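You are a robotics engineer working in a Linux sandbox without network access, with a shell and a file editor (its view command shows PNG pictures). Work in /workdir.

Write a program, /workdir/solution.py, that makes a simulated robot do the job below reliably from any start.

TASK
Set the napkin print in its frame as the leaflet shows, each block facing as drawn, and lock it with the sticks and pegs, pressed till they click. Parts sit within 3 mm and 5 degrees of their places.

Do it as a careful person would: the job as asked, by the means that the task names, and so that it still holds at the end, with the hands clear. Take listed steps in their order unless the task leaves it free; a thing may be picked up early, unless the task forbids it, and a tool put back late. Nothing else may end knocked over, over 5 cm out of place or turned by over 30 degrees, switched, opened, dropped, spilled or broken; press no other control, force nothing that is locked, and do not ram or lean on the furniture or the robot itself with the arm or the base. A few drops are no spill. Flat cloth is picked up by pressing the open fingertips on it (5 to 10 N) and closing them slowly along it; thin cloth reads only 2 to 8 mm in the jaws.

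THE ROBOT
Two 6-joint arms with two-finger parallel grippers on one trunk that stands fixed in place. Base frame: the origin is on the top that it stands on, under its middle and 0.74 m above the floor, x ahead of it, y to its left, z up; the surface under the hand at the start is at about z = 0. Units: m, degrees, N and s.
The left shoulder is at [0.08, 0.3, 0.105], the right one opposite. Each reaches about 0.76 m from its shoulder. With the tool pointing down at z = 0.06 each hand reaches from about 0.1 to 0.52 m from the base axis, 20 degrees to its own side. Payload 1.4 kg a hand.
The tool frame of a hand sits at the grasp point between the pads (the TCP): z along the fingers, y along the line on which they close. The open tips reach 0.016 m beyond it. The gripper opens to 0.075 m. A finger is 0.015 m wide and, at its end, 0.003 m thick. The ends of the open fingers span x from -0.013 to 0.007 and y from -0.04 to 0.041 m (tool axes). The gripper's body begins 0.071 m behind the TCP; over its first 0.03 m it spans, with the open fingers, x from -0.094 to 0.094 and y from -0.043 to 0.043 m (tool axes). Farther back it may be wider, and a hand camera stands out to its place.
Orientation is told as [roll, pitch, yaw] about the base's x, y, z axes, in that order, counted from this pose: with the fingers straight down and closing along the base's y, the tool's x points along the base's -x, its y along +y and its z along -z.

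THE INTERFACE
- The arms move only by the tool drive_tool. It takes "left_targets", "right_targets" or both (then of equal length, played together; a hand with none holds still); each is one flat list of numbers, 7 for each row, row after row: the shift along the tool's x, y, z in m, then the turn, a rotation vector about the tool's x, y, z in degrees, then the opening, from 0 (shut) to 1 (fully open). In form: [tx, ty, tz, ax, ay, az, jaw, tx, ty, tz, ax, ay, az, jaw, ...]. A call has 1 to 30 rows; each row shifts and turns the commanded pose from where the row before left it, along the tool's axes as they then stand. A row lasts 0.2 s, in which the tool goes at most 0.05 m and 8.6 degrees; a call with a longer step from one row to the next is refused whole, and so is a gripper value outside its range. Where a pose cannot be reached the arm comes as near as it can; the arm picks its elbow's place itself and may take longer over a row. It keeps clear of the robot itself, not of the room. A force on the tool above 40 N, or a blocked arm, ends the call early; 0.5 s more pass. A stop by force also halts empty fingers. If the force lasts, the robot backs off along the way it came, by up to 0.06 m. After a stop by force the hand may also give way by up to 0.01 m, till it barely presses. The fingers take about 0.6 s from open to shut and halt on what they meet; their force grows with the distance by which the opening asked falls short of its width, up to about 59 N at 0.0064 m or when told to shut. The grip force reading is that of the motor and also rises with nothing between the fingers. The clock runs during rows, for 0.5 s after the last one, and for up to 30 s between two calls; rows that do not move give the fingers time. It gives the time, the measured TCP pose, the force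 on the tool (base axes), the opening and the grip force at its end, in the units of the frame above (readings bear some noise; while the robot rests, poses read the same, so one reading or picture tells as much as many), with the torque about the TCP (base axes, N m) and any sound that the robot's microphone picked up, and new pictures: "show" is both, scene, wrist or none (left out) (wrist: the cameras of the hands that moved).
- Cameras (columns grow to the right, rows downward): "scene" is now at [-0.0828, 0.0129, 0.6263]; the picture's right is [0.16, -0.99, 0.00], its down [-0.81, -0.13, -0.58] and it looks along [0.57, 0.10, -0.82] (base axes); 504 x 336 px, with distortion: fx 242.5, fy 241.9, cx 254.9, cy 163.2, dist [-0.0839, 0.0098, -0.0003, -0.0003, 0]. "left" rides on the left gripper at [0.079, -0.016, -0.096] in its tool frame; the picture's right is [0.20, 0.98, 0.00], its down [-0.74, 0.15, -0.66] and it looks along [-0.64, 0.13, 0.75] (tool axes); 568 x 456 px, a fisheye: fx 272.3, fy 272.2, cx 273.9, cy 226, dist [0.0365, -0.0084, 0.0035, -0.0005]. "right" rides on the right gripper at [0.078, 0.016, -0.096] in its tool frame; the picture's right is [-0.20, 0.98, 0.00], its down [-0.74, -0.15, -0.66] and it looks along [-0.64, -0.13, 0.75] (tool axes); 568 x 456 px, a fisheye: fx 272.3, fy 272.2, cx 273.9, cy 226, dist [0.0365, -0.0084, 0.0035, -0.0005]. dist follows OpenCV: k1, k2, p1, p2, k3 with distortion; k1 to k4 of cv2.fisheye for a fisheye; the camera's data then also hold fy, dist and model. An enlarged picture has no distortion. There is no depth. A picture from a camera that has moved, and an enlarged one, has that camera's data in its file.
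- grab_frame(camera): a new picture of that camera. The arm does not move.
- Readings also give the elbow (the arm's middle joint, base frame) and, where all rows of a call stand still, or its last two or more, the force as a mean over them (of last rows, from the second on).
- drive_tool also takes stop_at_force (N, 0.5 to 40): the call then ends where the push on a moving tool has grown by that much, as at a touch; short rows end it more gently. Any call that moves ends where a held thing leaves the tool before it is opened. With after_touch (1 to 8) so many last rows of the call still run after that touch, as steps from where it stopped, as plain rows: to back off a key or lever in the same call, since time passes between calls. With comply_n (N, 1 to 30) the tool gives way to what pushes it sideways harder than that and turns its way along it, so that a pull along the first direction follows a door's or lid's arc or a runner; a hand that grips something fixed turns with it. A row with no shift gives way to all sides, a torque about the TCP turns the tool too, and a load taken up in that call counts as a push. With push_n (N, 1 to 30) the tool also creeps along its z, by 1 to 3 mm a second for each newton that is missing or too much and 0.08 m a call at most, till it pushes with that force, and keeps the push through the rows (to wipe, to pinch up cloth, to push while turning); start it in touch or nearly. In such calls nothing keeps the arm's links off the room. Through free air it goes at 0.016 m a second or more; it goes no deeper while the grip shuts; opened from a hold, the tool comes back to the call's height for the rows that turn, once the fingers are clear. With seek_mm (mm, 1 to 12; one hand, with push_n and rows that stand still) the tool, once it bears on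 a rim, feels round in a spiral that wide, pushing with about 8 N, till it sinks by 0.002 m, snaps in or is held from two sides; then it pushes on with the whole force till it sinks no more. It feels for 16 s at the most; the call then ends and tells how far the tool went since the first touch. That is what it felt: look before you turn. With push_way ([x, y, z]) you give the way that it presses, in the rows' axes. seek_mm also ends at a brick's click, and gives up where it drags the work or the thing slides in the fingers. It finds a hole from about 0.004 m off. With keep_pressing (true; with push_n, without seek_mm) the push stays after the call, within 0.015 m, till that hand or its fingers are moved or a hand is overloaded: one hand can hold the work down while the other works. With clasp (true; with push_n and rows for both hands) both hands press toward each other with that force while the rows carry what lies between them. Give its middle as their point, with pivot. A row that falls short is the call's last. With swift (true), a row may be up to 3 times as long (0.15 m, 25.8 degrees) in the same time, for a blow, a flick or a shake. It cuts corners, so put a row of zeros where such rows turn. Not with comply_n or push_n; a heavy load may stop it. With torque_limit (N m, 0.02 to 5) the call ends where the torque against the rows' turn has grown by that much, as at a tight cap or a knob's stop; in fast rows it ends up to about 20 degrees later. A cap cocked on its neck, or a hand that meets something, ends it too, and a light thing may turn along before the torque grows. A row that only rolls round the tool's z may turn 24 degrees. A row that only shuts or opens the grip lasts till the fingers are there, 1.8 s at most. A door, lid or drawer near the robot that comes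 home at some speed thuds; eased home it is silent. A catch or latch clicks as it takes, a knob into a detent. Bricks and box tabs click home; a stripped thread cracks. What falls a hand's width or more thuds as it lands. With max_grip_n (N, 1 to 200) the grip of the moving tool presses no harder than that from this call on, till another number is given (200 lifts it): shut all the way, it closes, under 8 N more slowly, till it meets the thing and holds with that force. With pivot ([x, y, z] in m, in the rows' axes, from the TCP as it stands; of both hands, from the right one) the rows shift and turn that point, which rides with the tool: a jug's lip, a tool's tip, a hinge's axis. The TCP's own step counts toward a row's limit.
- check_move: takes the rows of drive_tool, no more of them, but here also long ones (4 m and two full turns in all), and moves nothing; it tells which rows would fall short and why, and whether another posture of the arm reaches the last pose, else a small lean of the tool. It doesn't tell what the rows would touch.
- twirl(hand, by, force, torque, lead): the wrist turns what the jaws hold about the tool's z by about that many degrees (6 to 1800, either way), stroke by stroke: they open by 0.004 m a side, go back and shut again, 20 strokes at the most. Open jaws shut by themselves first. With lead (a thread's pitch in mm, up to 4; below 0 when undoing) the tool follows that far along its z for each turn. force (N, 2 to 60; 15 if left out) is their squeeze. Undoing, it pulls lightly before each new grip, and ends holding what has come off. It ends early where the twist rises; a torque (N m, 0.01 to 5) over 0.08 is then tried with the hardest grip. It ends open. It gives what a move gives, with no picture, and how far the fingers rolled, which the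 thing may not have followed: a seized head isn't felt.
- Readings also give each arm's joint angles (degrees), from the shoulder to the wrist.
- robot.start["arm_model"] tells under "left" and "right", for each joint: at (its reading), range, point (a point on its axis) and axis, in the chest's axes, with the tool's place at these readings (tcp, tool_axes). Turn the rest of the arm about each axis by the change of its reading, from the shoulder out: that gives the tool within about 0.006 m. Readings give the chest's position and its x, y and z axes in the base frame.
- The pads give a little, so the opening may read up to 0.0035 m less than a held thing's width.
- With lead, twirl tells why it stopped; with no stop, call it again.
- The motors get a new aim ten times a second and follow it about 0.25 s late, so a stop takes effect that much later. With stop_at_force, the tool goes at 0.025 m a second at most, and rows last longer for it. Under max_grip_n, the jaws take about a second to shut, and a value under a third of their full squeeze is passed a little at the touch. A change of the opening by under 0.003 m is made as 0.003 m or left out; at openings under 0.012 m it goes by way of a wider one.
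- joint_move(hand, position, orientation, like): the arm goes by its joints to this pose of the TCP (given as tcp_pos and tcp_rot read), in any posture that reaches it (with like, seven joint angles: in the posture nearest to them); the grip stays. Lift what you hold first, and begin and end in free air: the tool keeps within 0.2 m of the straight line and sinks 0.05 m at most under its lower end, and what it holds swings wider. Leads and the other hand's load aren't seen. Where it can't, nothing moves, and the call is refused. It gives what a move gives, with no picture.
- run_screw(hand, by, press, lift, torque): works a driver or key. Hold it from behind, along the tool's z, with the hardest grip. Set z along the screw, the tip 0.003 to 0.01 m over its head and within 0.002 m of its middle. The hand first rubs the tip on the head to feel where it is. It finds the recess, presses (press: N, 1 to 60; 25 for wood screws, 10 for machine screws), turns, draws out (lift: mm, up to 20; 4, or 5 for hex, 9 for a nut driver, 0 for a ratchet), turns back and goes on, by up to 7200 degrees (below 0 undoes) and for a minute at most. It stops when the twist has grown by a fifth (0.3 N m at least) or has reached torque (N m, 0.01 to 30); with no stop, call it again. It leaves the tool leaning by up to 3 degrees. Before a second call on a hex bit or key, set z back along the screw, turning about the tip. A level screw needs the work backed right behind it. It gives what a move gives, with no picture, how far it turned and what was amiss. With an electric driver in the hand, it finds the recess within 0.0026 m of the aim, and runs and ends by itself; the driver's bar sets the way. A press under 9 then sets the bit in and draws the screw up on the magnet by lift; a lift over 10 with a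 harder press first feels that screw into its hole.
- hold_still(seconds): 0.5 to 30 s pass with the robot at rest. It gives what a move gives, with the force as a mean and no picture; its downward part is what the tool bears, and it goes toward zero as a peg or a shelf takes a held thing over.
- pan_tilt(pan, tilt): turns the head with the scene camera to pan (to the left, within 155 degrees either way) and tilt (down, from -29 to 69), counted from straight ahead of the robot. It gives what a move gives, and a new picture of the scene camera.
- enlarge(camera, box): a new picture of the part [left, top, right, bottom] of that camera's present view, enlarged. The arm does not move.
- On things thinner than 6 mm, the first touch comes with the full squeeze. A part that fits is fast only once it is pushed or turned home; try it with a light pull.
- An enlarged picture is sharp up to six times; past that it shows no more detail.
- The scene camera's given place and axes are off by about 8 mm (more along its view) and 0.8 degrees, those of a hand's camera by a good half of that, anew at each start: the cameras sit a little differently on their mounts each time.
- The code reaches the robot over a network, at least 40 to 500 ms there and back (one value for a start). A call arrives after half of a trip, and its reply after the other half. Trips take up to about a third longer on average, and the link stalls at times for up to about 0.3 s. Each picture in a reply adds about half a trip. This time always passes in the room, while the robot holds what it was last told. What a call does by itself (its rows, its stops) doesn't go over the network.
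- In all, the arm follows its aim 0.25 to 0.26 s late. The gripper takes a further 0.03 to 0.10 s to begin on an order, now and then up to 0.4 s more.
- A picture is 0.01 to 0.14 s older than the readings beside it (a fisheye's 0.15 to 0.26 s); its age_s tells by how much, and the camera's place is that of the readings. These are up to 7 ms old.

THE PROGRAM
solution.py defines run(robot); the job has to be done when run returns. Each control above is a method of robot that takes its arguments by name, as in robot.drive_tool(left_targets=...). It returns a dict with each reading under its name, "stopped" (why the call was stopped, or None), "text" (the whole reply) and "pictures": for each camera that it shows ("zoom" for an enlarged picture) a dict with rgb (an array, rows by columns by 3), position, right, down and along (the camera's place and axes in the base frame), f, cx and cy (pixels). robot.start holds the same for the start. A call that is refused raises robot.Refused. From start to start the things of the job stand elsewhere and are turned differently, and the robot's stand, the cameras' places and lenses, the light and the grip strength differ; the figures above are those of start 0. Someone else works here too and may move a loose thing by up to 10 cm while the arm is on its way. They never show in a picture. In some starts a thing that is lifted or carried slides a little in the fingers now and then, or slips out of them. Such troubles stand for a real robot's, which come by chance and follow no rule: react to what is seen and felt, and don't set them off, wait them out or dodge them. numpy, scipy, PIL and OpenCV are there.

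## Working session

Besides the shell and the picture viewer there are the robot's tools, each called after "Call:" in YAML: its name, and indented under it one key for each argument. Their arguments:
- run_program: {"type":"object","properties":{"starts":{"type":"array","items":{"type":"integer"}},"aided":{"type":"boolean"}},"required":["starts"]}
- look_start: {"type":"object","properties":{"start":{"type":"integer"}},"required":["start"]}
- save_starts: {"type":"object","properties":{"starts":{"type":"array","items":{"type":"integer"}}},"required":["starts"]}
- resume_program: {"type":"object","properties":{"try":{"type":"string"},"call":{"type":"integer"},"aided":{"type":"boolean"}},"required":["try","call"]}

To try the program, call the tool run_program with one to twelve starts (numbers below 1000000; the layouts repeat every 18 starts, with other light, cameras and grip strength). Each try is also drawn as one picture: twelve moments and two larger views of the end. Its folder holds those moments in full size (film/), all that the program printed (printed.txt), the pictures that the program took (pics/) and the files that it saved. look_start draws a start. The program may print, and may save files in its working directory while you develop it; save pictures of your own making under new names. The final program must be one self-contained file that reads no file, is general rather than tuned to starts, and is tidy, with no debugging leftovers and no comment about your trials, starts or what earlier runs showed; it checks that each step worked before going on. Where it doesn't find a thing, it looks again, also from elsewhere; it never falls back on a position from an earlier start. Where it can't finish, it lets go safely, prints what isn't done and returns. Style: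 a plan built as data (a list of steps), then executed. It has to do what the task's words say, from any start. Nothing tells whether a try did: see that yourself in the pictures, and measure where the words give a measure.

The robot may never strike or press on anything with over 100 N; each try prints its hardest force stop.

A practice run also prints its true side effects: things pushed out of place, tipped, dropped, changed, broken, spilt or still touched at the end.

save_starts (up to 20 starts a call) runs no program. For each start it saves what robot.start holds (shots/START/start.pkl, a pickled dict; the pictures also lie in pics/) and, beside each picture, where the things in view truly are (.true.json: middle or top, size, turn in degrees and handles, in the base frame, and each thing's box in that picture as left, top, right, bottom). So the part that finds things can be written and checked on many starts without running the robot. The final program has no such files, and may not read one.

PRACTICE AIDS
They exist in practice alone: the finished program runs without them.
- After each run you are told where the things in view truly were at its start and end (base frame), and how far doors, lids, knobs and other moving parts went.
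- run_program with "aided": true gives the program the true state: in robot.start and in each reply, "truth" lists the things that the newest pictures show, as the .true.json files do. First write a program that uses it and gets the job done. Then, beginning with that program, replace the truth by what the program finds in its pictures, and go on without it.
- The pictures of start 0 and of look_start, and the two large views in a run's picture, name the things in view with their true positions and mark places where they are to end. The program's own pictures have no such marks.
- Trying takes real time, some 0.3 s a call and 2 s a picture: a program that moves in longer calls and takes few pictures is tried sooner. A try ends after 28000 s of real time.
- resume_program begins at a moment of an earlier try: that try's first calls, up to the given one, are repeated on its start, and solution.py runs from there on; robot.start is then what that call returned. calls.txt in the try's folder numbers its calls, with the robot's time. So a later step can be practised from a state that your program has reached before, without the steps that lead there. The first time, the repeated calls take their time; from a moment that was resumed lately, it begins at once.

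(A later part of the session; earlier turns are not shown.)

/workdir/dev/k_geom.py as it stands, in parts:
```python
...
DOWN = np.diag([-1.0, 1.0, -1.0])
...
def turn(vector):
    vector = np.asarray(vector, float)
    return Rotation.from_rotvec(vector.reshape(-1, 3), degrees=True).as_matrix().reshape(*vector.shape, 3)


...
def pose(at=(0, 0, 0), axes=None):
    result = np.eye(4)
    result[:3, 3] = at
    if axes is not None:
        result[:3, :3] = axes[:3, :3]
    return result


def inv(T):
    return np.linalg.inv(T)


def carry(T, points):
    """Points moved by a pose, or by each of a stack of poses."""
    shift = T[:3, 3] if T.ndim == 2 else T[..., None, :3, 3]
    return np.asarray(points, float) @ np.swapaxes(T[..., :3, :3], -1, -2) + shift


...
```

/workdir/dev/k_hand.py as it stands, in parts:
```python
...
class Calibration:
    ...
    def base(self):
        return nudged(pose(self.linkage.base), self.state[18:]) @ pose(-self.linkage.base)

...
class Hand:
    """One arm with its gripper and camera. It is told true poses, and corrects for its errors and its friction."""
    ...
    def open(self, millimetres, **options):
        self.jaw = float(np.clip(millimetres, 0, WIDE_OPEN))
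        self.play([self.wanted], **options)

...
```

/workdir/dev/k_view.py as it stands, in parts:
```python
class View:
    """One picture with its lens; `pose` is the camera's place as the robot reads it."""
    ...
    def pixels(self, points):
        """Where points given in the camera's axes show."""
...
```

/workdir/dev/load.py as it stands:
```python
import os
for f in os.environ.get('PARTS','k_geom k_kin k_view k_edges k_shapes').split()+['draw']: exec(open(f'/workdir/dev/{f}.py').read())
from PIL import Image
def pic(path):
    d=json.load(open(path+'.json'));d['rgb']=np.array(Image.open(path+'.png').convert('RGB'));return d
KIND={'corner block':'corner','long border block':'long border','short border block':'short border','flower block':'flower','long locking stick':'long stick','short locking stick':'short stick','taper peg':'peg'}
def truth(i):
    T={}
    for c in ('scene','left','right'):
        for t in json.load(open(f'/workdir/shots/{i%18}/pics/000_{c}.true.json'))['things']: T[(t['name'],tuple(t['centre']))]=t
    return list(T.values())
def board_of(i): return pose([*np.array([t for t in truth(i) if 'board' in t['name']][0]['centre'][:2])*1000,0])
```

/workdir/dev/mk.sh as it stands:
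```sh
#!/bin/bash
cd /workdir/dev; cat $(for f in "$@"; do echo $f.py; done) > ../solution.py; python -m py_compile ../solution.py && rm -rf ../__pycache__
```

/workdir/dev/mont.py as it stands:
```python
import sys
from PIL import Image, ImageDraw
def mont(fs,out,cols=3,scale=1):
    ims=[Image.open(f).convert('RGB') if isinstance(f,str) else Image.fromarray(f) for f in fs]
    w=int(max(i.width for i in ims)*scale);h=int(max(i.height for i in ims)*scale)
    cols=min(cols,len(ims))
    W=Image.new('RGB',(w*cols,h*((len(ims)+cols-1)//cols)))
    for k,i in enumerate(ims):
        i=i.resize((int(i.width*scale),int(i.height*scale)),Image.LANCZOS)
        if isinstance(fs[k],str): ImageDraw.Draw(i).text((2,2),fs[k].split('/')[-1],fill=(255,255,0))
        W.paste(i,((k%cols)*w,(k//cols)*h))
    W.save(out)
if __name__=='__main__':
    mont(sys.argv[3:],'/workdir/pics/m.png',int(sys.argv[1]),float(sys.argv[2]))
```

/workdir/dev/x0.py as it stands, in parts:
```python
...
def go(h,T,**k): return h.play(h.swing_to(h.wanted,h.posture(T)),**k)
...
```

Call:
run_program:
  starts: [0]
  aided: true

```text
start 0: the program crashed; ended at 580 s after 249 calls; force stops 0; side effects: none; picture: runs/010_start0/film.png
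truly, at the start (base frame, m): corner block middle [0.203, 0.23, 0.021], turned -169.0 degrees; corner block middle [0.235, 0.28, 0.021], turned -90.0 degrees; corner block middle [0.294, 0.399, 0.021], turned -79.0 degrees; corner block middle [0.267, -0.129, 0.021], turned 76.0 degrees; long border block middle [0.43, 0.232, 0.021], turned 97.0 degrees; long border block middle [0.309, 0.296, 0.021], turned 103.0 degrees; short border block middle [0.244, -0.08, 0.021], turned -157.0 degrees; short border block middle [0.326, 0.215, 0.021], turned 23.0 degrees; flower block middle [0.309, -0.34, 0.021], turned -45.0 degrees; long locking stick middle [0.41, 0.05, 0.018], turned -90.0 degrees; short locking stick middle [0.437, -0.186, 0.018], turned -150.0 degrees; taper peg middle [0.42, -0.334, 0.017], turned 149.0 degrees; taper peg middle [0.445, -0.081, 0.017], turned -103.0 degrees; printing parts board middle [0.325, 0.05, 0.011], turned -90.0 degrees; printing frame middle [0.29, 0.05, 0.019], turned -90.0 degrees; dress form middle [0.61, 0.52, 0.03], turned 80.0 degrees
truly, at the end (base frame, m): corner block middle [0.34, 0.124, 0.03], turned -90.0 degrees; corner block middle [0.268, 0.123, 0.03], turned 0.0 degrees; corner block middle [0.339, 0.003, 0.03], turned 180.0 degrees; long border block middle [0.419, 0.202, 0.021], turned 96.0 degrees; long border block middle [0.339, 0.064, 0.03], turned -90.0 degrees; short border block middle [0.304, 0.123, 0.03], turned 0.0 degrees; short border block middle [0.303, 0.004, 0.03], turned -180.0 degrees; flower block middle [0.304, 0.064, 0.03], turned -90.0 degrees; long locking stick middle [0.41, 0.05, 0.018], turned -90.0 degrees; short locking stick middle [0.437, -0.186, 0.018], turned -150.0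 degrees; taper peg middle [0.42, -0.334, 0.017], turned 149.0 degrees; taper peg middle [0.445, -0.081, 0.017], turned -103.0 degrees; printing parts board middle [0.325, 0.05, 0.011], turned -90.0 degrees; printing frame middle [0.29, 0.05, 0.019], turned -90.0 degrees; printing leaflet middle [0.634, 0.025, 0.133], turned -97.0 degrees
mine short border 0.89 [-0.73  0.34 -0.1   0.07 -0.02  0.74] v 39
  misfit [-0.19 -8.51 -0.1   0.77]
    glance left t 495.5 0.76 [-0.91 -1.07 -0.62  0.07 -0.22 -0.07]
   push left 1 [-0.36  4.06  0.54  0.81  0.2  -0.12] [-0.64 -0.84 -0.42]
    glance left t 507.8 0.74 [ 0.82 -0.56 -0.57 -0.05 -0.22  0.12]
    examine short border 0.93 [ 0.11  0.35 -0.62 -0.72 -0.42 -1.62] v 40
  misfit [-0.08  0.35 -0.72  1.16]
near left corner left cost 2.88 from [235. 280.  21.] lean 15 tip 22.9 to [-22.5  73.5  21.5] final plan s 0.1
    glance left t 513.1 0.64 [-0.81 -0.59 -0.78  0.06  0.34 -0.2 ]
    examine corner 0.91 [-0.91 -1.19 -0.43  0.   -0.03  0.07] v 41
    glance left t 522.0 0.46 [-0.26  0.16 -0.55 -0.    0.17  0.19]
    examine corner 0.83 [ 0.24 -0.12 -0.    0.02 -0.    0.31] v 42
    glance left t 535.8 0.76 [-0.95 -0.73 -0.27 -0.16  0.15 -0.04]
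    grip 0.83 [ 0.07 -0.06 -0.74 -0.14  0.06 -0.01] w 22.700000000000003 v 43
    glance left t 552.2 0.77 [-0.58 -0.12 -0.13 -0.04  0.1  -0.06]
    grip 0.78 [-0.04  0.1  -0.05 -0.11  0.13  0.26] w 22.700000000000003 v 44
   low [-0.83  0.13  0.63  0.16  0.23 -0.42]
    glance left t 557.8 0.76 [-0.39 -0.26 -0.31 -0.02  0.01 -0.06]
    examine corner 0.86 [-1.07 -0.06 -0.03  0.04 -0.01  0.63] v 45
  misfit [ 0.2  -0.1  -0.03  0.67]
near border left cost 3.13 from [430. 232.  21.] lean 0 tip 16.5 to [-30.5  13.5  21.5] final plan s 0.0
    glance left t 562.6 0.82 [ 0.08 -0.04  1.67 -0.1  -0.13 -0.09]
    examine long border 0.9 [ 0.58  0.45  0.17 -0.27 -0.17  0.31] v 46
    glance left t 571.4 0.66 [ 0.47 -0.18  1.09 -0.04 -0.17  0.01]
    examine long border 0.93 [-0.19  0.29  0.98 -0.12 -1.24 -0.11] v 47
Traceback (most recent call last):
  File "solution.py", line 1413, in run
    h=J.set_block(step,hop);print('  misfit',J.misfit(part))
  File "solution.py", line 1292, in set_block
    self.travel(hand, shifted(entry, 29 * Z) @ inv(hand.grip), tremble=True)
    ~~~~~~~~~~~^^^^^^^^^^^^^^^^^^^^^^^^^^^^^^^^^^^^^^^^^^^^^^^^^^^^^^^^^^^^^
  File "solution.py", line 1185, in travel
    self.fly(hand, T, tremble)
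    ~~~~~~~~^^^^^^^^^^^^^^^^^^
  File "solution.py", line 1200, in fly
    raise Trouble(f"the {hand.side} arm was stopped on its way")
<run_path>.Trouble: the left arm was stopped on its way
```

```bash
cd /workdir; tail -n +23 runs/010_start0/printed.txt | grep -v glance | cut -c1-170
```

```text
far left corner left cost 2.35 from [203. 230.  21.] lean 0 tip 21.0 to [49.5 73.5 21.5] final plan s 0.2
    examine corner 0.85 [-0.64 -0.14 -0.45  0.   -0.05  0.42] v 1
    examine corner 0.85 [ 0.03  0.32 -0.05  0.01  0.02 -0.  ] v 2
    grip 0.9 [-0.78  0.05 -0.06  0.06  0.48 -0.03] w 22.700000000000003 v 3
    grip 0.9 [ 0.02  0.01 -0.02 -0.01  0.03 -0.06] w 22.700000000000003 v 4
   low [ 0.13 -0.51 -0.44  0.1  -0.09 -0.03]
    examine corner 0.87 [-1.28 -0.35 -0.09  0.03 -0.04  0.22] v 5
  misfit [-0.58 -0.07 -0.09  0.21]
far border left cost 2.35 from [309. 296.  21.] lean 0 tip 21.0 to [49.5 13.5 21.5] final plan s 0.2
    examine long border 0.91 [-0.22  0.65 -0.1   0.17  0.07 -0.65] v 6
    examine long border 0.88 [-0.1  -0.3   0.02  0.03  0.01 -0.1 ] v 7
    grip 0.89 [-0.18  0.01 -0.96 -0.15 -0.19 -0.08] w 22.700000000000003 v 8
    grip 0.9 [-0.08  0.05  0.12 -0.09 -0.17 -0.02] w 22.700000000000003 v 9
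   low [ 0.81 -0.72 -0.11 -0.34 -0.21 -0.14]
    examine long border 0.9 [ 0.53  1.05  0.05 -0.12 -0.11 -0.05] v 10
  misfit [0.16 0.9  0.05 0.16]
far right corner right cost 2.37 from [ 267. -129.   21.] lean 0 tip 21.0 to [ 49.5 -46.5  21.5] final plan s 0.1
    examine corner 0.89 [-0.51 -0.77 -0.42 -0.01 -0.01 -0.07] v 11
    examine corner 0.91 [ 0.18 -0.17  0.01 -0.    0.02 -0.05] v 12
    grip 0.91 [-0.14 -0.1   2.19 -0.1  -2.58  0.26] w 22.700000000000003 v 13
    grip 0.9 [-0.71 -0.12  0.89 -0.05 -0.55 -0.07] w 22.700000000000003 v 14
   low [ 1.69  1.28 -0.38  0.61 -0.24  0.06]
    examine corner 0.88 [ 0.04 -0.49 -0.05  0.01 -0.01 -0.07] v 15
  misfit [-0.08 -1.26 -0.05  0.13]
left border left cost 2.35 from [244. -80.  21.] lean 0 tip 21.0 to [13.27 73.5  21.5 ] final plan s 0.1
    examine short border 0.92 [-0.58  0.52 -0.42 -0.03  0.05 -0.  ] v 16
    examine short border 0.87 [ 0.01 -0.36 -0.   -0.06 -0.02  0.26] v 17
    grip 0.92 [ 0.17 -0.05  0.01 -0.03 -0.4  -0.2 ] w 22.700000000000003 v 18
    grip 0.91 [ 0.02  0.04 -0.06 -0.21 -0.02  0.12] w 22.700000000000003 v 19
   low [-0.87 -0.13 -0.49  0.16  0.02 -0.24]
    examine short border 0.91 [-0.24  0.11 -0.1   0.08 -0.03  0.23] v 20
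  misfit [ 0.42  0.14 -0.1   0.36]
flower right cost 5.24 from [ 309. -340.   21.] lean 0 tip 16.5 to [ -25.  -165.    11.6] stage plan s 0.3
    examine flower 0.91 [-0.67 -0.74  0.1  -0.18 -0.14  0.18] v 21
    examine flower 0.9 [-0.11 -0.03  0.07  0.03 -0.01  0.02] v 22
    grip 0.93 [-0.16 -0.13 -0.8   0.14  0.01  0.06] w 47.0 v 23
    examine flower 0.93 [-0.27  0.98  0.38  0.09  0.01  0.09] v 24
flower right cost 3.24 from [ 264.73 -114.02   20.98] lean 0 tip 16.5 to [ 5.27 13.5  21.5 ] final plan s 0.1
    examine flower 0.94 [-0.16 -0.63 -0.04 -0.14 -0.01  0.1 ] v 25
    examine flower 0.93 [0.08 0.02 0.12 0.05 0.06 0.04] v 26
    grip 0.93 [-0.42 -0.1   2.95  0.18 -2.63  0.1 ] w 47.0 v 27
    grip 0.92 [-0.13 -0.09  0.08  0.18 -0.27  0.04] w 47.0 v 28
   low [ 0.39  0.89 -0.52  0.21 -0.14 -0.15]
    examine flower 0.93 [-0.29 -0.62  0.02 -0.02 -0.04  0.03] v 29
  misfit [-7.87  0.25  0.02  0.19]
   push right 17 [ 2.88 -0.16  0.76  0.01 -0.25 -0.08] [-3.62 -3.41 -0.71]
    examine flower 0.92 [ 0.38  0.45  0.02 -0.02  0.06 -0.09] v 30
  misfit [0.38 0.7  0.04 0.11]
right border left cost 5.08 from [326. 215.  21.] lean 0 tip 16.5 to [-25.  150.   11.6] stage plan s 0.2
    examine short border 0.94 [-0.01  0.01 -0.35 -0.02 -0.02 -0.17] v 31
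    examine short border 0.94 [-0.04  0.18  0.07  0.01 -0.02  0.12] v 32
    grip 0.93 [-0.67 -0.06 -0.45 -0.1  -0.25 -0.03] w 46.9 v 33
    examine short border 0.94 [-0.45  0.05  0.16  0.01  0.01  0.08] v 34
right border left cost 3.08 from [264.55 200.05  20.76] lean 0 tip 16.3 to [ 13.5 -54.5  21.5] final plan s 0.0
    examine short border 0.92 [-0.36 -0.69 -0.16 -0.08 -0.07  0.03] v 35
    examine short border 0.92 [ 0.01  0.12  0.01  0.   -0.01  0.11] v 36
    grip 0.92 [ 0.18 -0.17 -0.56 -0.09 -0.06 -0.28] w 22.9 v 37
    grip 0.91 [-0.51  0.03  0.43  0.14 -0.76  0.18] w 22.9 v 38
   low [-0.9   0.41 -2.85  0.07 -0.68 -0.27]
    examine short border 0.89 [-0.73  0.34 -0.1   0.07 -0.02  0.74] v 39
  misfit [-0.19 -8.51 -0.1   0.77]
   push left 1 [-0.36  4.06  0.54  0.81  0.2  -0.12] [-0.64 -0.84 -0.42]
    examine short border 0.93 [ 0.11  0.35 -0.62 -0.72 -0.42 -1.62] v 40
  misfit [-0.08  0.35 -0.72  1.16]
near left corner left cost 2.88 from [235. 280.  21.] lean 15 tip 22.9 to [-22.5  73.5  21.5] final plan s 0.1
    examine corner 0.91 [-0.91 -1.19 -0.43  0.   -0.03  0.07] v 41
    examine corner 0.83 [ 0.24 -0.12 -0.    0.02 -0.    0.31] v 42
    grip 0.83 [ 0.07 -0.06 -0.74 -0.14  0.06 -0.01] w 22.700000000000003 v 43
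    grip 0.78 [-0.04  0.1  -0.05 -0.11  0.13  0.26] w 22.700000000000003 v 44
   low [-0.83  0.13  0.63  0.16  0.23 -0.42]
    examine corner 0.86 [-1.07 -0.06 -0.03  0.04 -0.01  0.63] v 45
  misfit [ 0.2  -0.1  -0.03  0.67]
near border left cost 3.13 from [430. 232.  21.] lean 0 tip 16.5 to [-30.5  13.5  21.5] final plan s 0.0
    examine long border 0.9 [ 0.58  0.45  0.17 -0.27 -0.17  0.31] v 46
    examine long border 0.93 [-0.19  0.29  0.98 -0.12 -1.24 -0.11] v 47
Traceback (most recent call last):
  File "solution.py", line 1413, in run
    h=J.set_block(step,hop);print('  misfit',J.misfit(part))
  File "solution.py", line 1292, in set_block
    self.travel(hand, shifted(entry, 29 * Z) @ inv(hand.grip), tremble=True)
    ~~~~~~~~~~~^^^^^^^^^^^^^^^^^^^^^^^^^^^^^^^^^^^^^^^^^^^^^^^^^^^^^^^^^^^^^
  File "solution.py", line 1185, in travel
    self.fly(hand, T, tremble)
    ~~~~~~~~^^^^^^^^^^^^^^^^^^
  File "solution.py", line 1200, in fly
    raise Trouble(f"the {hand.side} arm was stopped on its way")
<run_path>.Trouble: the left arm was stopped on its way
```

View /workdir/runs/010_start0/film.png

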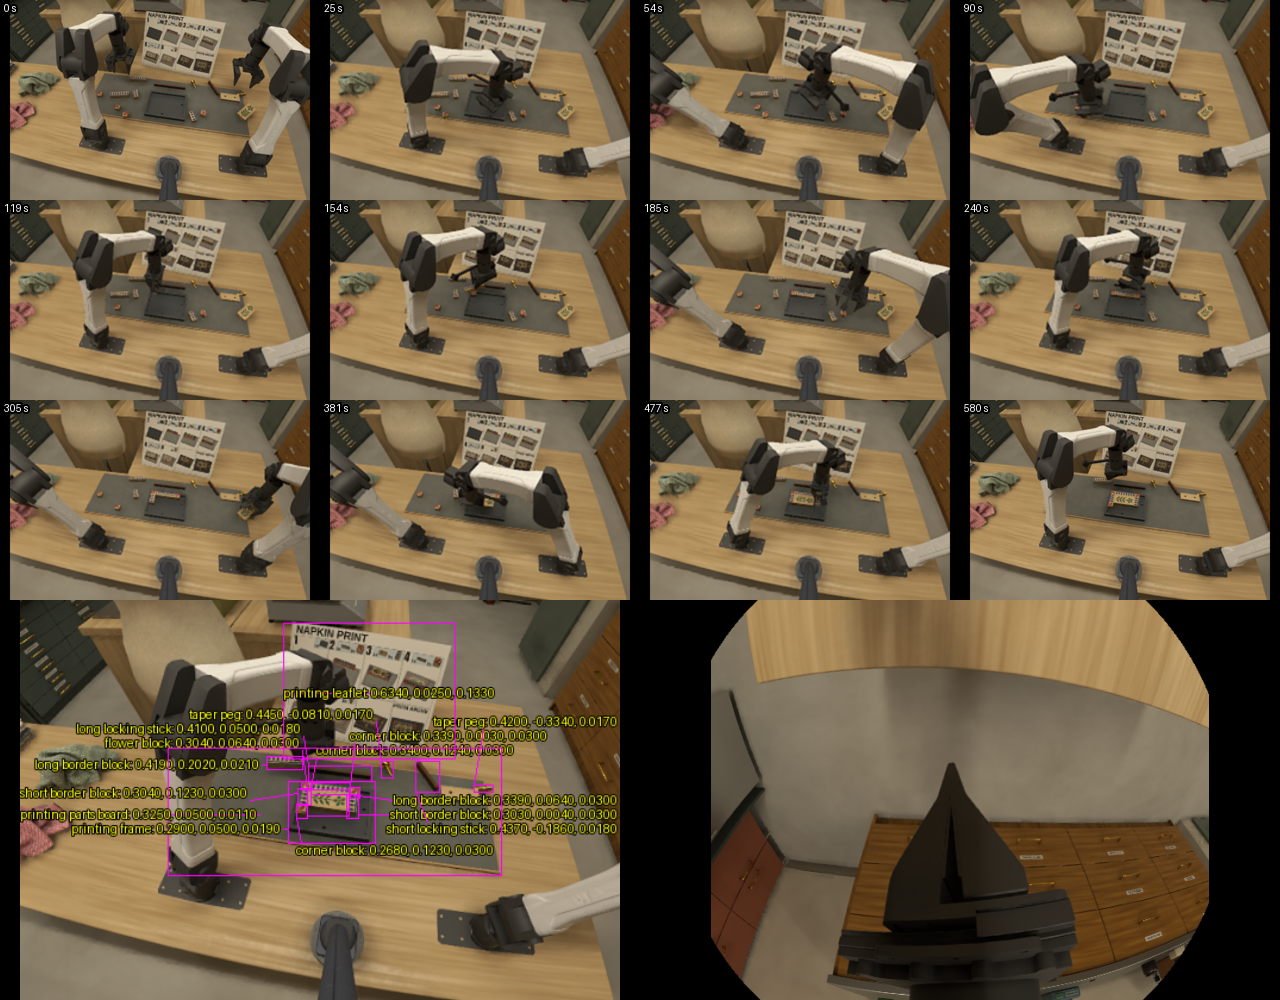

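```bash
cd /workdir; tail -8 runs/010_start0/calls.txt; python dev/mont.py 3 .55 runs/010_start0/v04[2-7]*.jpg; wc -l solution.py; grep -c '' dev/k_*.py
```

```text
242 562.8 s grab_frame
243 566.2 s drive_tool
244 568.8 s drive_tool
245 571.4 s drive_tool
246 571.6 s grab_frame
247 575.0 s drive_tool
248 576.5 s drive_tool
249 579.5 s drive_tool
1419 solution.py
dev/k_edges.py:197
dev/k_geom.py:92
dev/k_hand.py:228
dev/k_job.py:194
dev/k_kin.py:76
dev/k_plan.py:178
dev/k_shapes.py:165
dev/k_steps.py:33
dev/k_view.py:51
dev/k_world.py:137
```

View /workdir/pics/m.png

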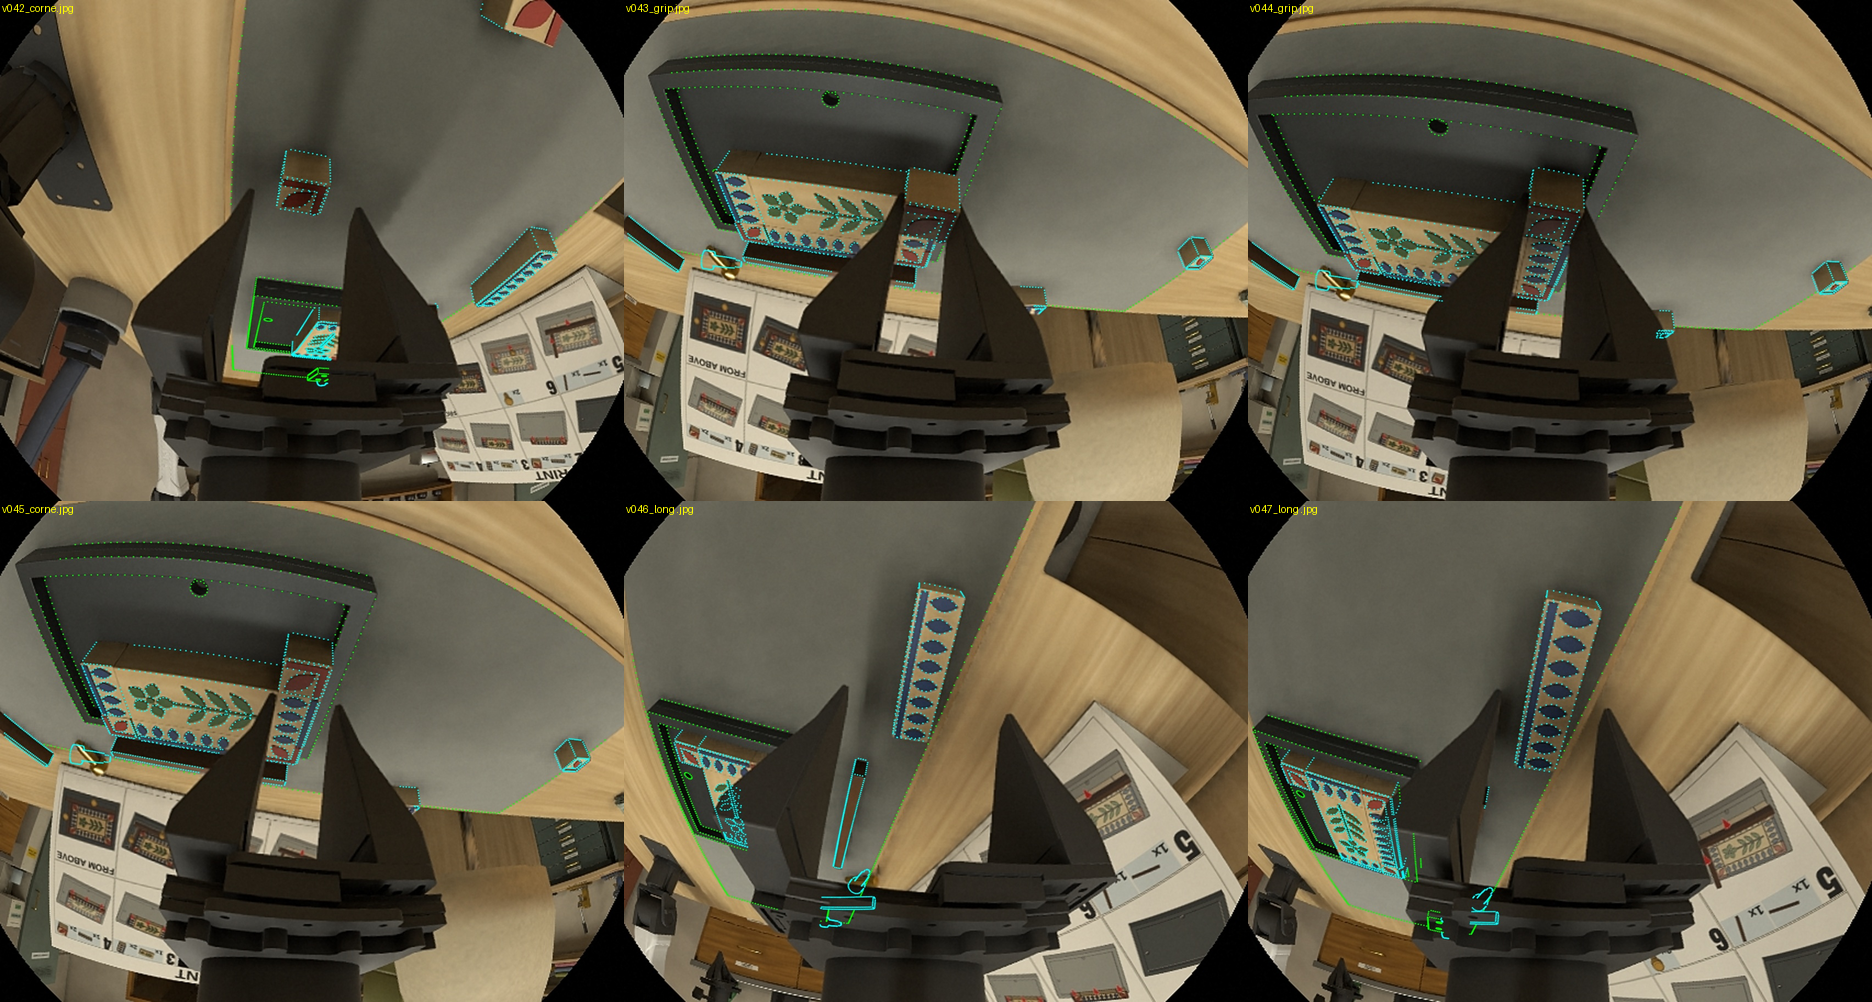

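```bash
cd /workdir; cat > dev/e7.py <<'E'
def run(robot):
    L,R=Hand(robot,'left'),Hand(robot,'right')
    for h in (L,R):
        o=turn(math.copysign(85,h.linkage.base[1])*Z);go(h,pose(h.linkage.base+o@(300,0,130),o@DOWN))
    full=robot.pan_tilt(pan=0,tilt=58)['pictures']['scene'];v=View(full)
    px=v.pixels(carry(inv(v.pose),[(x,y,0) for x in (50,570) for y in (-600,0,600)]));print(px.round())
    top=px[:,1].min()-8;tiles=[]
    for r in range(3):
        for c in range(4):
            b=[c*124+2,round(top+r*72),c*124+130,round(top+r*72)+85]
            if r==2 and c in(0,3): continue
            tiles.append(robot.enlarge(camera='scene',box=b)['pictures']['zoom'])
    pickle.dump(dict(full=full,tiles=tiles,start={k:v for k,v in robot.start.items() if k!='pictures'}),open('survey.pkl','wb'))
E
dev/mk.sh k_geom k_kin k_view k_edges k_shapes k_hand k_world x0 e7
```

```text
(no output)
```

Call:
run_program:
  starts: [110,111]

```text
start 110: the program ran to its end; ended at 7 s after 13 calls; force stops 0; side effects: dress form is still touched; picture: runs/011_start110/film.png
truly, at the start (base frame, m): corner block middle [0.172, 0.145, 0.015], turned 115.0 degrees; corner block middle [0.166, 0.256, 0.012], turned 29.0 degrees; corner block middle [0.243, 0.398, 0.021], turned 7.0 degrees; corner block middle [0.33, 0.207, 0.021], turned -63.0 degrees; long border block middle [0.399, 0.233, 0.021], turned 116.0 degrees; long border block middle [0.308, 0.285, 0.021], turned -54.0 degrees; short border block middle [0.276, -0.131, 0.021], turned -155.0 degrees; short border block middle [0.33, -0.115, 0.021], turned -90.0 degrees; flower block middle [0.428, -0.162, 0.021], turned 73.0 degrees; long locking stick middle [0.494, 0.049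, 0.005], turned -94.0 degrees; short locking stick middle [0.303, -0.244, 0.018], turned 158.0 degrees; taper peg middle [0.223, -0.191, 0.017], turned -142.0 degrees; taper peg middle [0.346, -0.168, 0.017], turned -160.0 degrees; printing parts board middle [0.325, 0.05, 0.011], turned -90.0 degrees; printing frame middle [0.29, 0.05, 0.019], turned -90.0 degrees; printing leaflet middle [0.629, -0.025, 0.133], turned -84.0 degrees
truly, at the end (base frame, m): corner block middle [0.172, 0.145, 0.015], turned 115.0 degrees; corner block middle [0.166, 0.256, 0.012], turned 29.0 degrees; corner block middle [0.243, 0.398, 0.021], turned 7.0 degrees; corner block middle [0.33, 0.207, 0.021], turned -63.0 degrees; long border block middle [0.399, 0.233, 0.021], turned 116.0 degrees; long border block middle [0.308, 0.285, 0.021], turned -54.0 degrees; short border block middle [0.276, -0.131, 0.021], turned -155.0 degrees; short border block middle [0.33, -0.115, 0.021], turned -90.0 degrees; flower block middle [0.428, -0.162, 0.021], turned 73.0 degrees; long locking stick middle [0.494, 0.049, 0.005], turned -94.0 degrees; short locking stick middle [0.303, -0.244, 0.018], turned 158.0 degrees; taper peg middle [0.223, -0.191, 0.017], turned -142.0 degrees; taper peg middle [0.346, -0.168, 0.017], turned -160.0 degrees; printing frame middle [0.29, 0.05, 0.019], turned -90.0 degrees; printing parts board middle [0.325, 0.05, 0.011], turned -90.0 degrees; dress form middle [0.61, 0.52, 0.03], turned 80.0 degrees
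[[479. 243.]
 [254. 249.]
 [ 30. 243.]
 [414. 103.]
 [254. 100.]
 [ 94. 103.]]

start 111: the program ran to its end; ended at 10 s after 13 calls; force stops 0; side effects: none; picture: runs/011_start111/film.png
truly, at the start (base frame, m): corner block middle [0.183, 0.165, 0.018], turned -41.0 degrees; corner block middle [0.485, 0.3, 0.012], turned 52.0 degrees; corner block middle [0.262, 0.36, 0.021], turned 87.0 degrees; corner block middle [0.284, 0.237, 0.021], turned -109.0 degrees; long border block middle [0.363, 0.26, 0.021], turned 117.0 degrees; long border block middle [0.233, 0.456, 0.021], turned 5.0 degrees; short border block middle [0.245, -0.065, 0.021], turned 0.0 degrees; short border block middle [0.354, -0.044, 0.021], turned -166.0 degrees; flower block middle [0.261, -0.22, 0.021], turned 61.0 degrees; long locking stick middle [0.419, 0.033, 0.018], turned -92.0 degrees; short locking stick middle [0.319, -0.317, 0.005], turned -10.0 degrees; taper peg middle [0.465, -0.213, 0.013], turned -33.0 degrees; taper peg middle [0.422, -0.345, 0.008], turned -58.0 degrees; printing parts board middle [0.325, 0.1, 0.011], turned -90.0 degrees; printing frame middle [0.29, 0.1, 0.019], turned -90.0 degrees; printing leaflet middle [0.627, 0.044, 0.133], turned -80.0 degrees
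truly, at the end (base frame, m): corner block middle [0.183, 0.165, 0.018], turned -41.0 degrees; corner block middle [0.485, 0.3, 0.012], turned 52.0 degrees; corner block middle [0.262, 0.36, 0.021], turned 87.0 degrees; corner block middle [0.284, 0.237, 0.021], turned -109.0 degrees; long border block middle [0.363, 0.26, 0.021], turned 117.0 degrees; long border block middle [0.233, 0.456, 0.021], turned 5.0 degrees; short border block middle [0.245, -0.065, 0.021], turned 0.0 degrees; short border block middle [0.354, -0.044, 0.021], turned -166.0 degrees; flower block middle [0.261, -0.22, 0.021], turned 61.0 degrees; long locking stick middle [0.419, 0.033, 0.018], turned -92.0 degrees; short locking stick middle [0.319, -0.317, 0.005], turned -10.0 degrees; taper peg middle [0.465, -0.213, 0.013], turned -33.0 degrees; taper peg middle [0.422, -0.345, 0.008], turned -58.0 degrees
[[487. 245.]
 [255. 252.]
 [ 23. 245.]
 [421. 100.]
 [255.  97.]
 [ 89. 100.]]
```

```bash
cd /workdir; cat > /tmp/s.py <<'E'
exec(open('/workdir/dev/load.py').read())
S=pickle.load(open('runs/011_start110/survey.pkl','rb'))
for t in [S['full']]+S['tiles']: print({k:(v if k!='rgb' else (v.shape,v.mean())) for k,v in t.items() if k in('f','fy','cx','cy','rgb','along','position','model')})
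mont([S['full']['rgb']]*4+[t['rgb'] for t in S['tiles']],'pics/m.png',4,.9)
E
python /tmp/s.py
```

```text
{'position': array([-0.09, -0.  ,  0.62]), 'along': array([ 0.53, -0.  , -0.85]), 'f': 244.1, 'cx': 254.9, 'cy': 163.2, 'fy': 243.5, 'model': 'radial', 'rgb': ((336, 504, 3), np.float64(98.71879724111866))}
{'position': array([-0.09, -0.  ,  0.62]), 'along': array([ 0.53, -0.  , -0.85]), 'f': 805.4, 'cx': 925.4, 'cy': 271.0, 'rgb': ((332, 504, 3), np.float64(89.31730891821253))}
{'position': array([-0.09, -0.  ,  0.62]), 'along': array([ 0.53, -0.  , -0.85]), 'f': 922.2, 'cx': 504.7, 'cy': 278.1, 'rgb': ((332, 504, 3), np.float64(80.31945042073055))}
{'position': array([-0.09, -0.  ,  0.62]), 'along': array([ 0.53, -0.  , -0.85]), 'f': 923.1, 'cx': 21.4, 'cy': 278.0, 'rgb': ((332, 504, 3), np.float64(100.44971154459107))}
{'position': array([-0.09, -0.  ,  0.62]), 'along': array([ 0.53, -0.  , -0.85]), 'f': 809.4, 'cx': -403.6, 'cy': 271.2, 'rgb': ((332, 504, 3), np.float64(90.59695528144323))}
{'position': array([-0.09, -0.  ,  0.62]), 'along': array([ 0.53, -0.  , -0.85]), 'f': 798.3, 'cx': 921.5, 'cy': 7.3, 'rgb': ((332, 504, 3), np.float64(121.94094234079174))}
{'position': array([-0.09, -0.  ,  0.62]), 'along': array([ 0.53, -0.  , -0.85]), 'f': 917.2, 'cx': 504.2, 'cy': -3.0, 'rgb': ((332, 504, 3), np.float64(95.59980397781602))}
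{'position': array([-0.09, -0.  ,  0.62]), 'along': array([ 0.53, -0.  , -0.85]), 'f': 918.1, 'cx': 21.6, 'cy': -3.0, 'rgb': ((332, 504, 3), np.float64(108.85319651622362))}
{'position': array([-0.09, -0.  ,  0.62]), 'along': array([ 0.53, -0.  , -0.85]), 'f': 802.8, 'cx': -400.0, 'cy': 6.9, 'rgb': ((332, 504, 3), np.float64(110.07902443105756))}
{'position': array([-0.09, -0.  ,  0.62]), 'along': array([ 0.53, -0.  , -0.85]), 'f': 853.7, 'cx': 493.2, 'cy': -257.3, 'rgb': ((332, 504, 3), np.float64(107.06882291069039))}
{'position': array([-0.09, -0.  ,  0.62]), 'along': array([ 0.53, -0.  , -0.85]), 'f': 855.4, 'cx': 31.4, 'cy': -257.8, 'rgb': ((332, 504, 3), np.float64(101.23776255816918))}
```

View /workdir/pics/m.png

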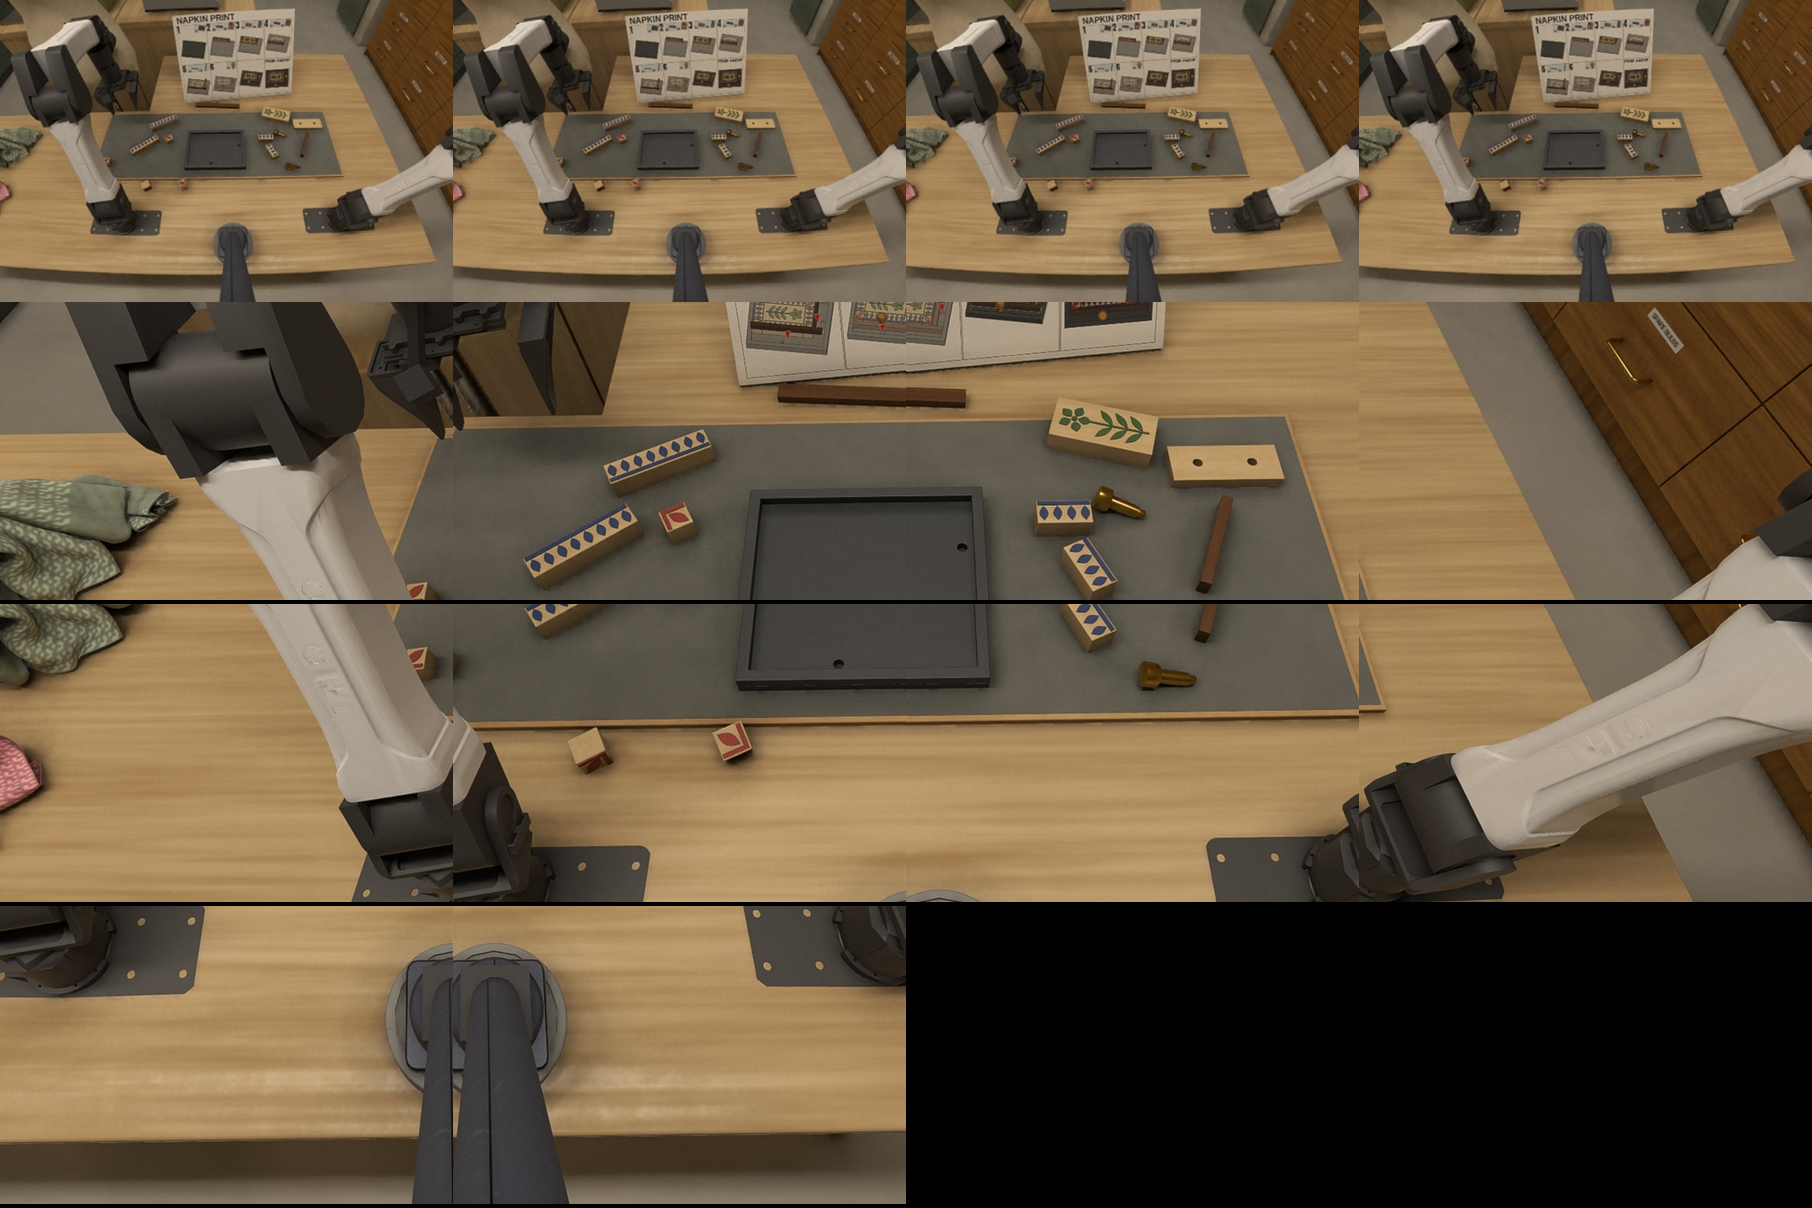

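```bash
cd /workdir; cat > /tmp/s.py <<'E'
exec(open('/workdir/dev/load.py').read())
for i in range(18):
    T=truth(i);b=board_of(i)[:2,3];f=[t for t in T if 'dress' in t['name']];l=[t for t in T if 'leaflet' in t['name']]
    c=np.array(f[0]['centre'][:2])*1000 if f else b+(285,470)
    P=sorted((round(math.dist(c,np.array(t['centre'][:2])*1000)),t['name'][:8],t['centre'][:2]) for t in T if t['name'] in KIND)
    s=pickle.load(open(f'shots/{i}/start.pkl','rb'))
    print(i,b,c if f else None,f[0]['yaw'] if f else '',P[0],len(P),np.array(s['left_tcp_pos']),np.array(s['right_tcp_pos']),l and (l[0]['centre'],l[0]['size'],l[0]['yaw'],l[0]['tilt']))
mont([f'shots/{i}/pics/000_{c}.png' for i in (1,6) for c in ('scene','left')]+['runs/011_start111/film/'+sorted(os.listdir('runs/011_start111/film'))[-3]],'pics/m.png',3,1.1)
E
python /tmp/s.py
```

```text
0 [325.  50.] [610. 520.] 80.0 (338, 'corner b', [0.294, 0.399]) 13 [0.39 0.3  0.11] [ 0.4  -0.3   0.12] []
1 [325. 100.] None  (300, 'long bor', [0.333, 0.455]) 13 [0.4  0.3  0.11] [ 0.4  -0.3   0.12] ([0.641, 0.05, 0.133], [0.42, 0.193, 0.265], -85.0, 0)
2 [325.  50.] None  (356, 'long bor', [0.399, 0.233]) 13 [0.4  0.3  0.11] [ 0.4  -0.3   0.12] ([0.629, -0.025, 0.133], [0.42, 0.193, 0.265], -84.0, 0)
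3 [325. 100.] None  (298, 'corner b', [0.485, 0.3]) 13 [0.4  0.3  0.11] [ 0.4  -0.3   0.12] ([0.627, 0.044, 0.133], [0.42, 0.193, 0.265], -80.0, 0)
4 [325. 100.] None  (301, 'long bor', [0.342, 0.434]) 13 [0.4  0.3  0.11] [ 0.4  -0.3   0.12] ([0.608, 0.065, 0.133], [0.42, 0.193, 0.265], -86.0, 0)
5 [325. 100.] None  (337, 'long bor', [0.335, 0.375]) 13 [0.4  0.3  0.11] [ 0.4  -0.3   0.12] ([0.643, 0.042, 0.133], [0.42, 0.193, 0.265], -86.0, 0)
6 [275. 100.] None  (287, 'corner b', [0.304, 0.44]) 13 [0.4  0.3  0.11] [ 0.4  -0.3   0.12] ([0.593, 0.109, 0.133], [0.42, 0.193, 0.265], -102.0, 0)
7 [325. 100.] None  (317, 'corner b', [0.417, 0.318]) 13 [0.4  0.3  0.11] [ 0.4  -0.3   0.12] ([0.64, 0.029, 0.133], [0.42, 0.193, 0.265], -86.0, 0)
8 [275.  50.] None  (295, 'long bor', [0.286, 0.411]) 13 [0.4  0.3  0.13] [ 0.4  -0.3   0.12] ([0.587, 0.042, 0.133], [0.42, 0.193, 0.265], -84.0, 0)
9 [325.   0.] [610. 470.] 80.0 (317, 'long bor', [0.322, 0.338]) 13 [0.4  0.3  0.11] [ 0.4  -0.3   0.12] ([0.624, -0.062, 0.133], [0.42, 0.193, 0.265], -87.0, 0)
10 [325. 100.] None  (292, 'corner b', [0.489, 0.304]) 13 [0.4  0.3  0.11] [ 0.4  -0.3   0.12] ([0.626, 0.064, 0.133], [0.42, 0.193, 0.265], -101.0, 0)
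11 [325.   0.] [610. 470.] 80.0 (330, 'long bor', [0.315, 0.323]) 13 [0.4  0.3  0.11] [ 0.4  -0.3   0.12] ([0.599, -0.062, 0.133], [0.42, 0.193, 0.265], -90.0, 0)
12 [325. -50.] [610. 420.] 80.0 (365, 'corner b', [0.488, 0.076]) 13 [0.39 0.22 0.11] [ 0.4  -0.3   0.12] []
13 [325.   0.] [610. 470.] 80.0 (312, 'corner b', [0.313, 0.373]) 13 [0.4  0.3  0.11] [ 0.4  -0.3   0.12] []
14 [325. 100.] None  (322, 'corner b', [0.45, 0.29]) 13 [0.4  0.3  0.11] [ 0.4  -0.3   0.12] ([0.608, 0.071, 0.133], [0.42, 0.193, 0.265], -84.0, 0)
15 [325. 100.] None  (365, 'corner b', [0.305, 0.369]) 13 [0.4  0.3  0.11] [ 0.4  -0.3   0.12] ([0.636, 0.096, 0.133], [0.42, 0.193, 0.265], -77.0, 0)
16 [325. 100.] None  (313, 'long bor', [0.316, 0.462]) 13 [0.4 0.3 0.1] [ 0.4  -0.3   0.12] ([0.619, 0.089, 0.133], [0.42, 0.193, 0.265], -93.0, 0)
17 [ 325. -100.] None  (320, 'corner b', [0.406, 0.123]) 13 [0.39 0.22 0.12] [ 0.4  -0.3   0.12] ([0.604, -0.179, 0.133], [0.42, 0.193, 0.265], -88.0, 0)
```

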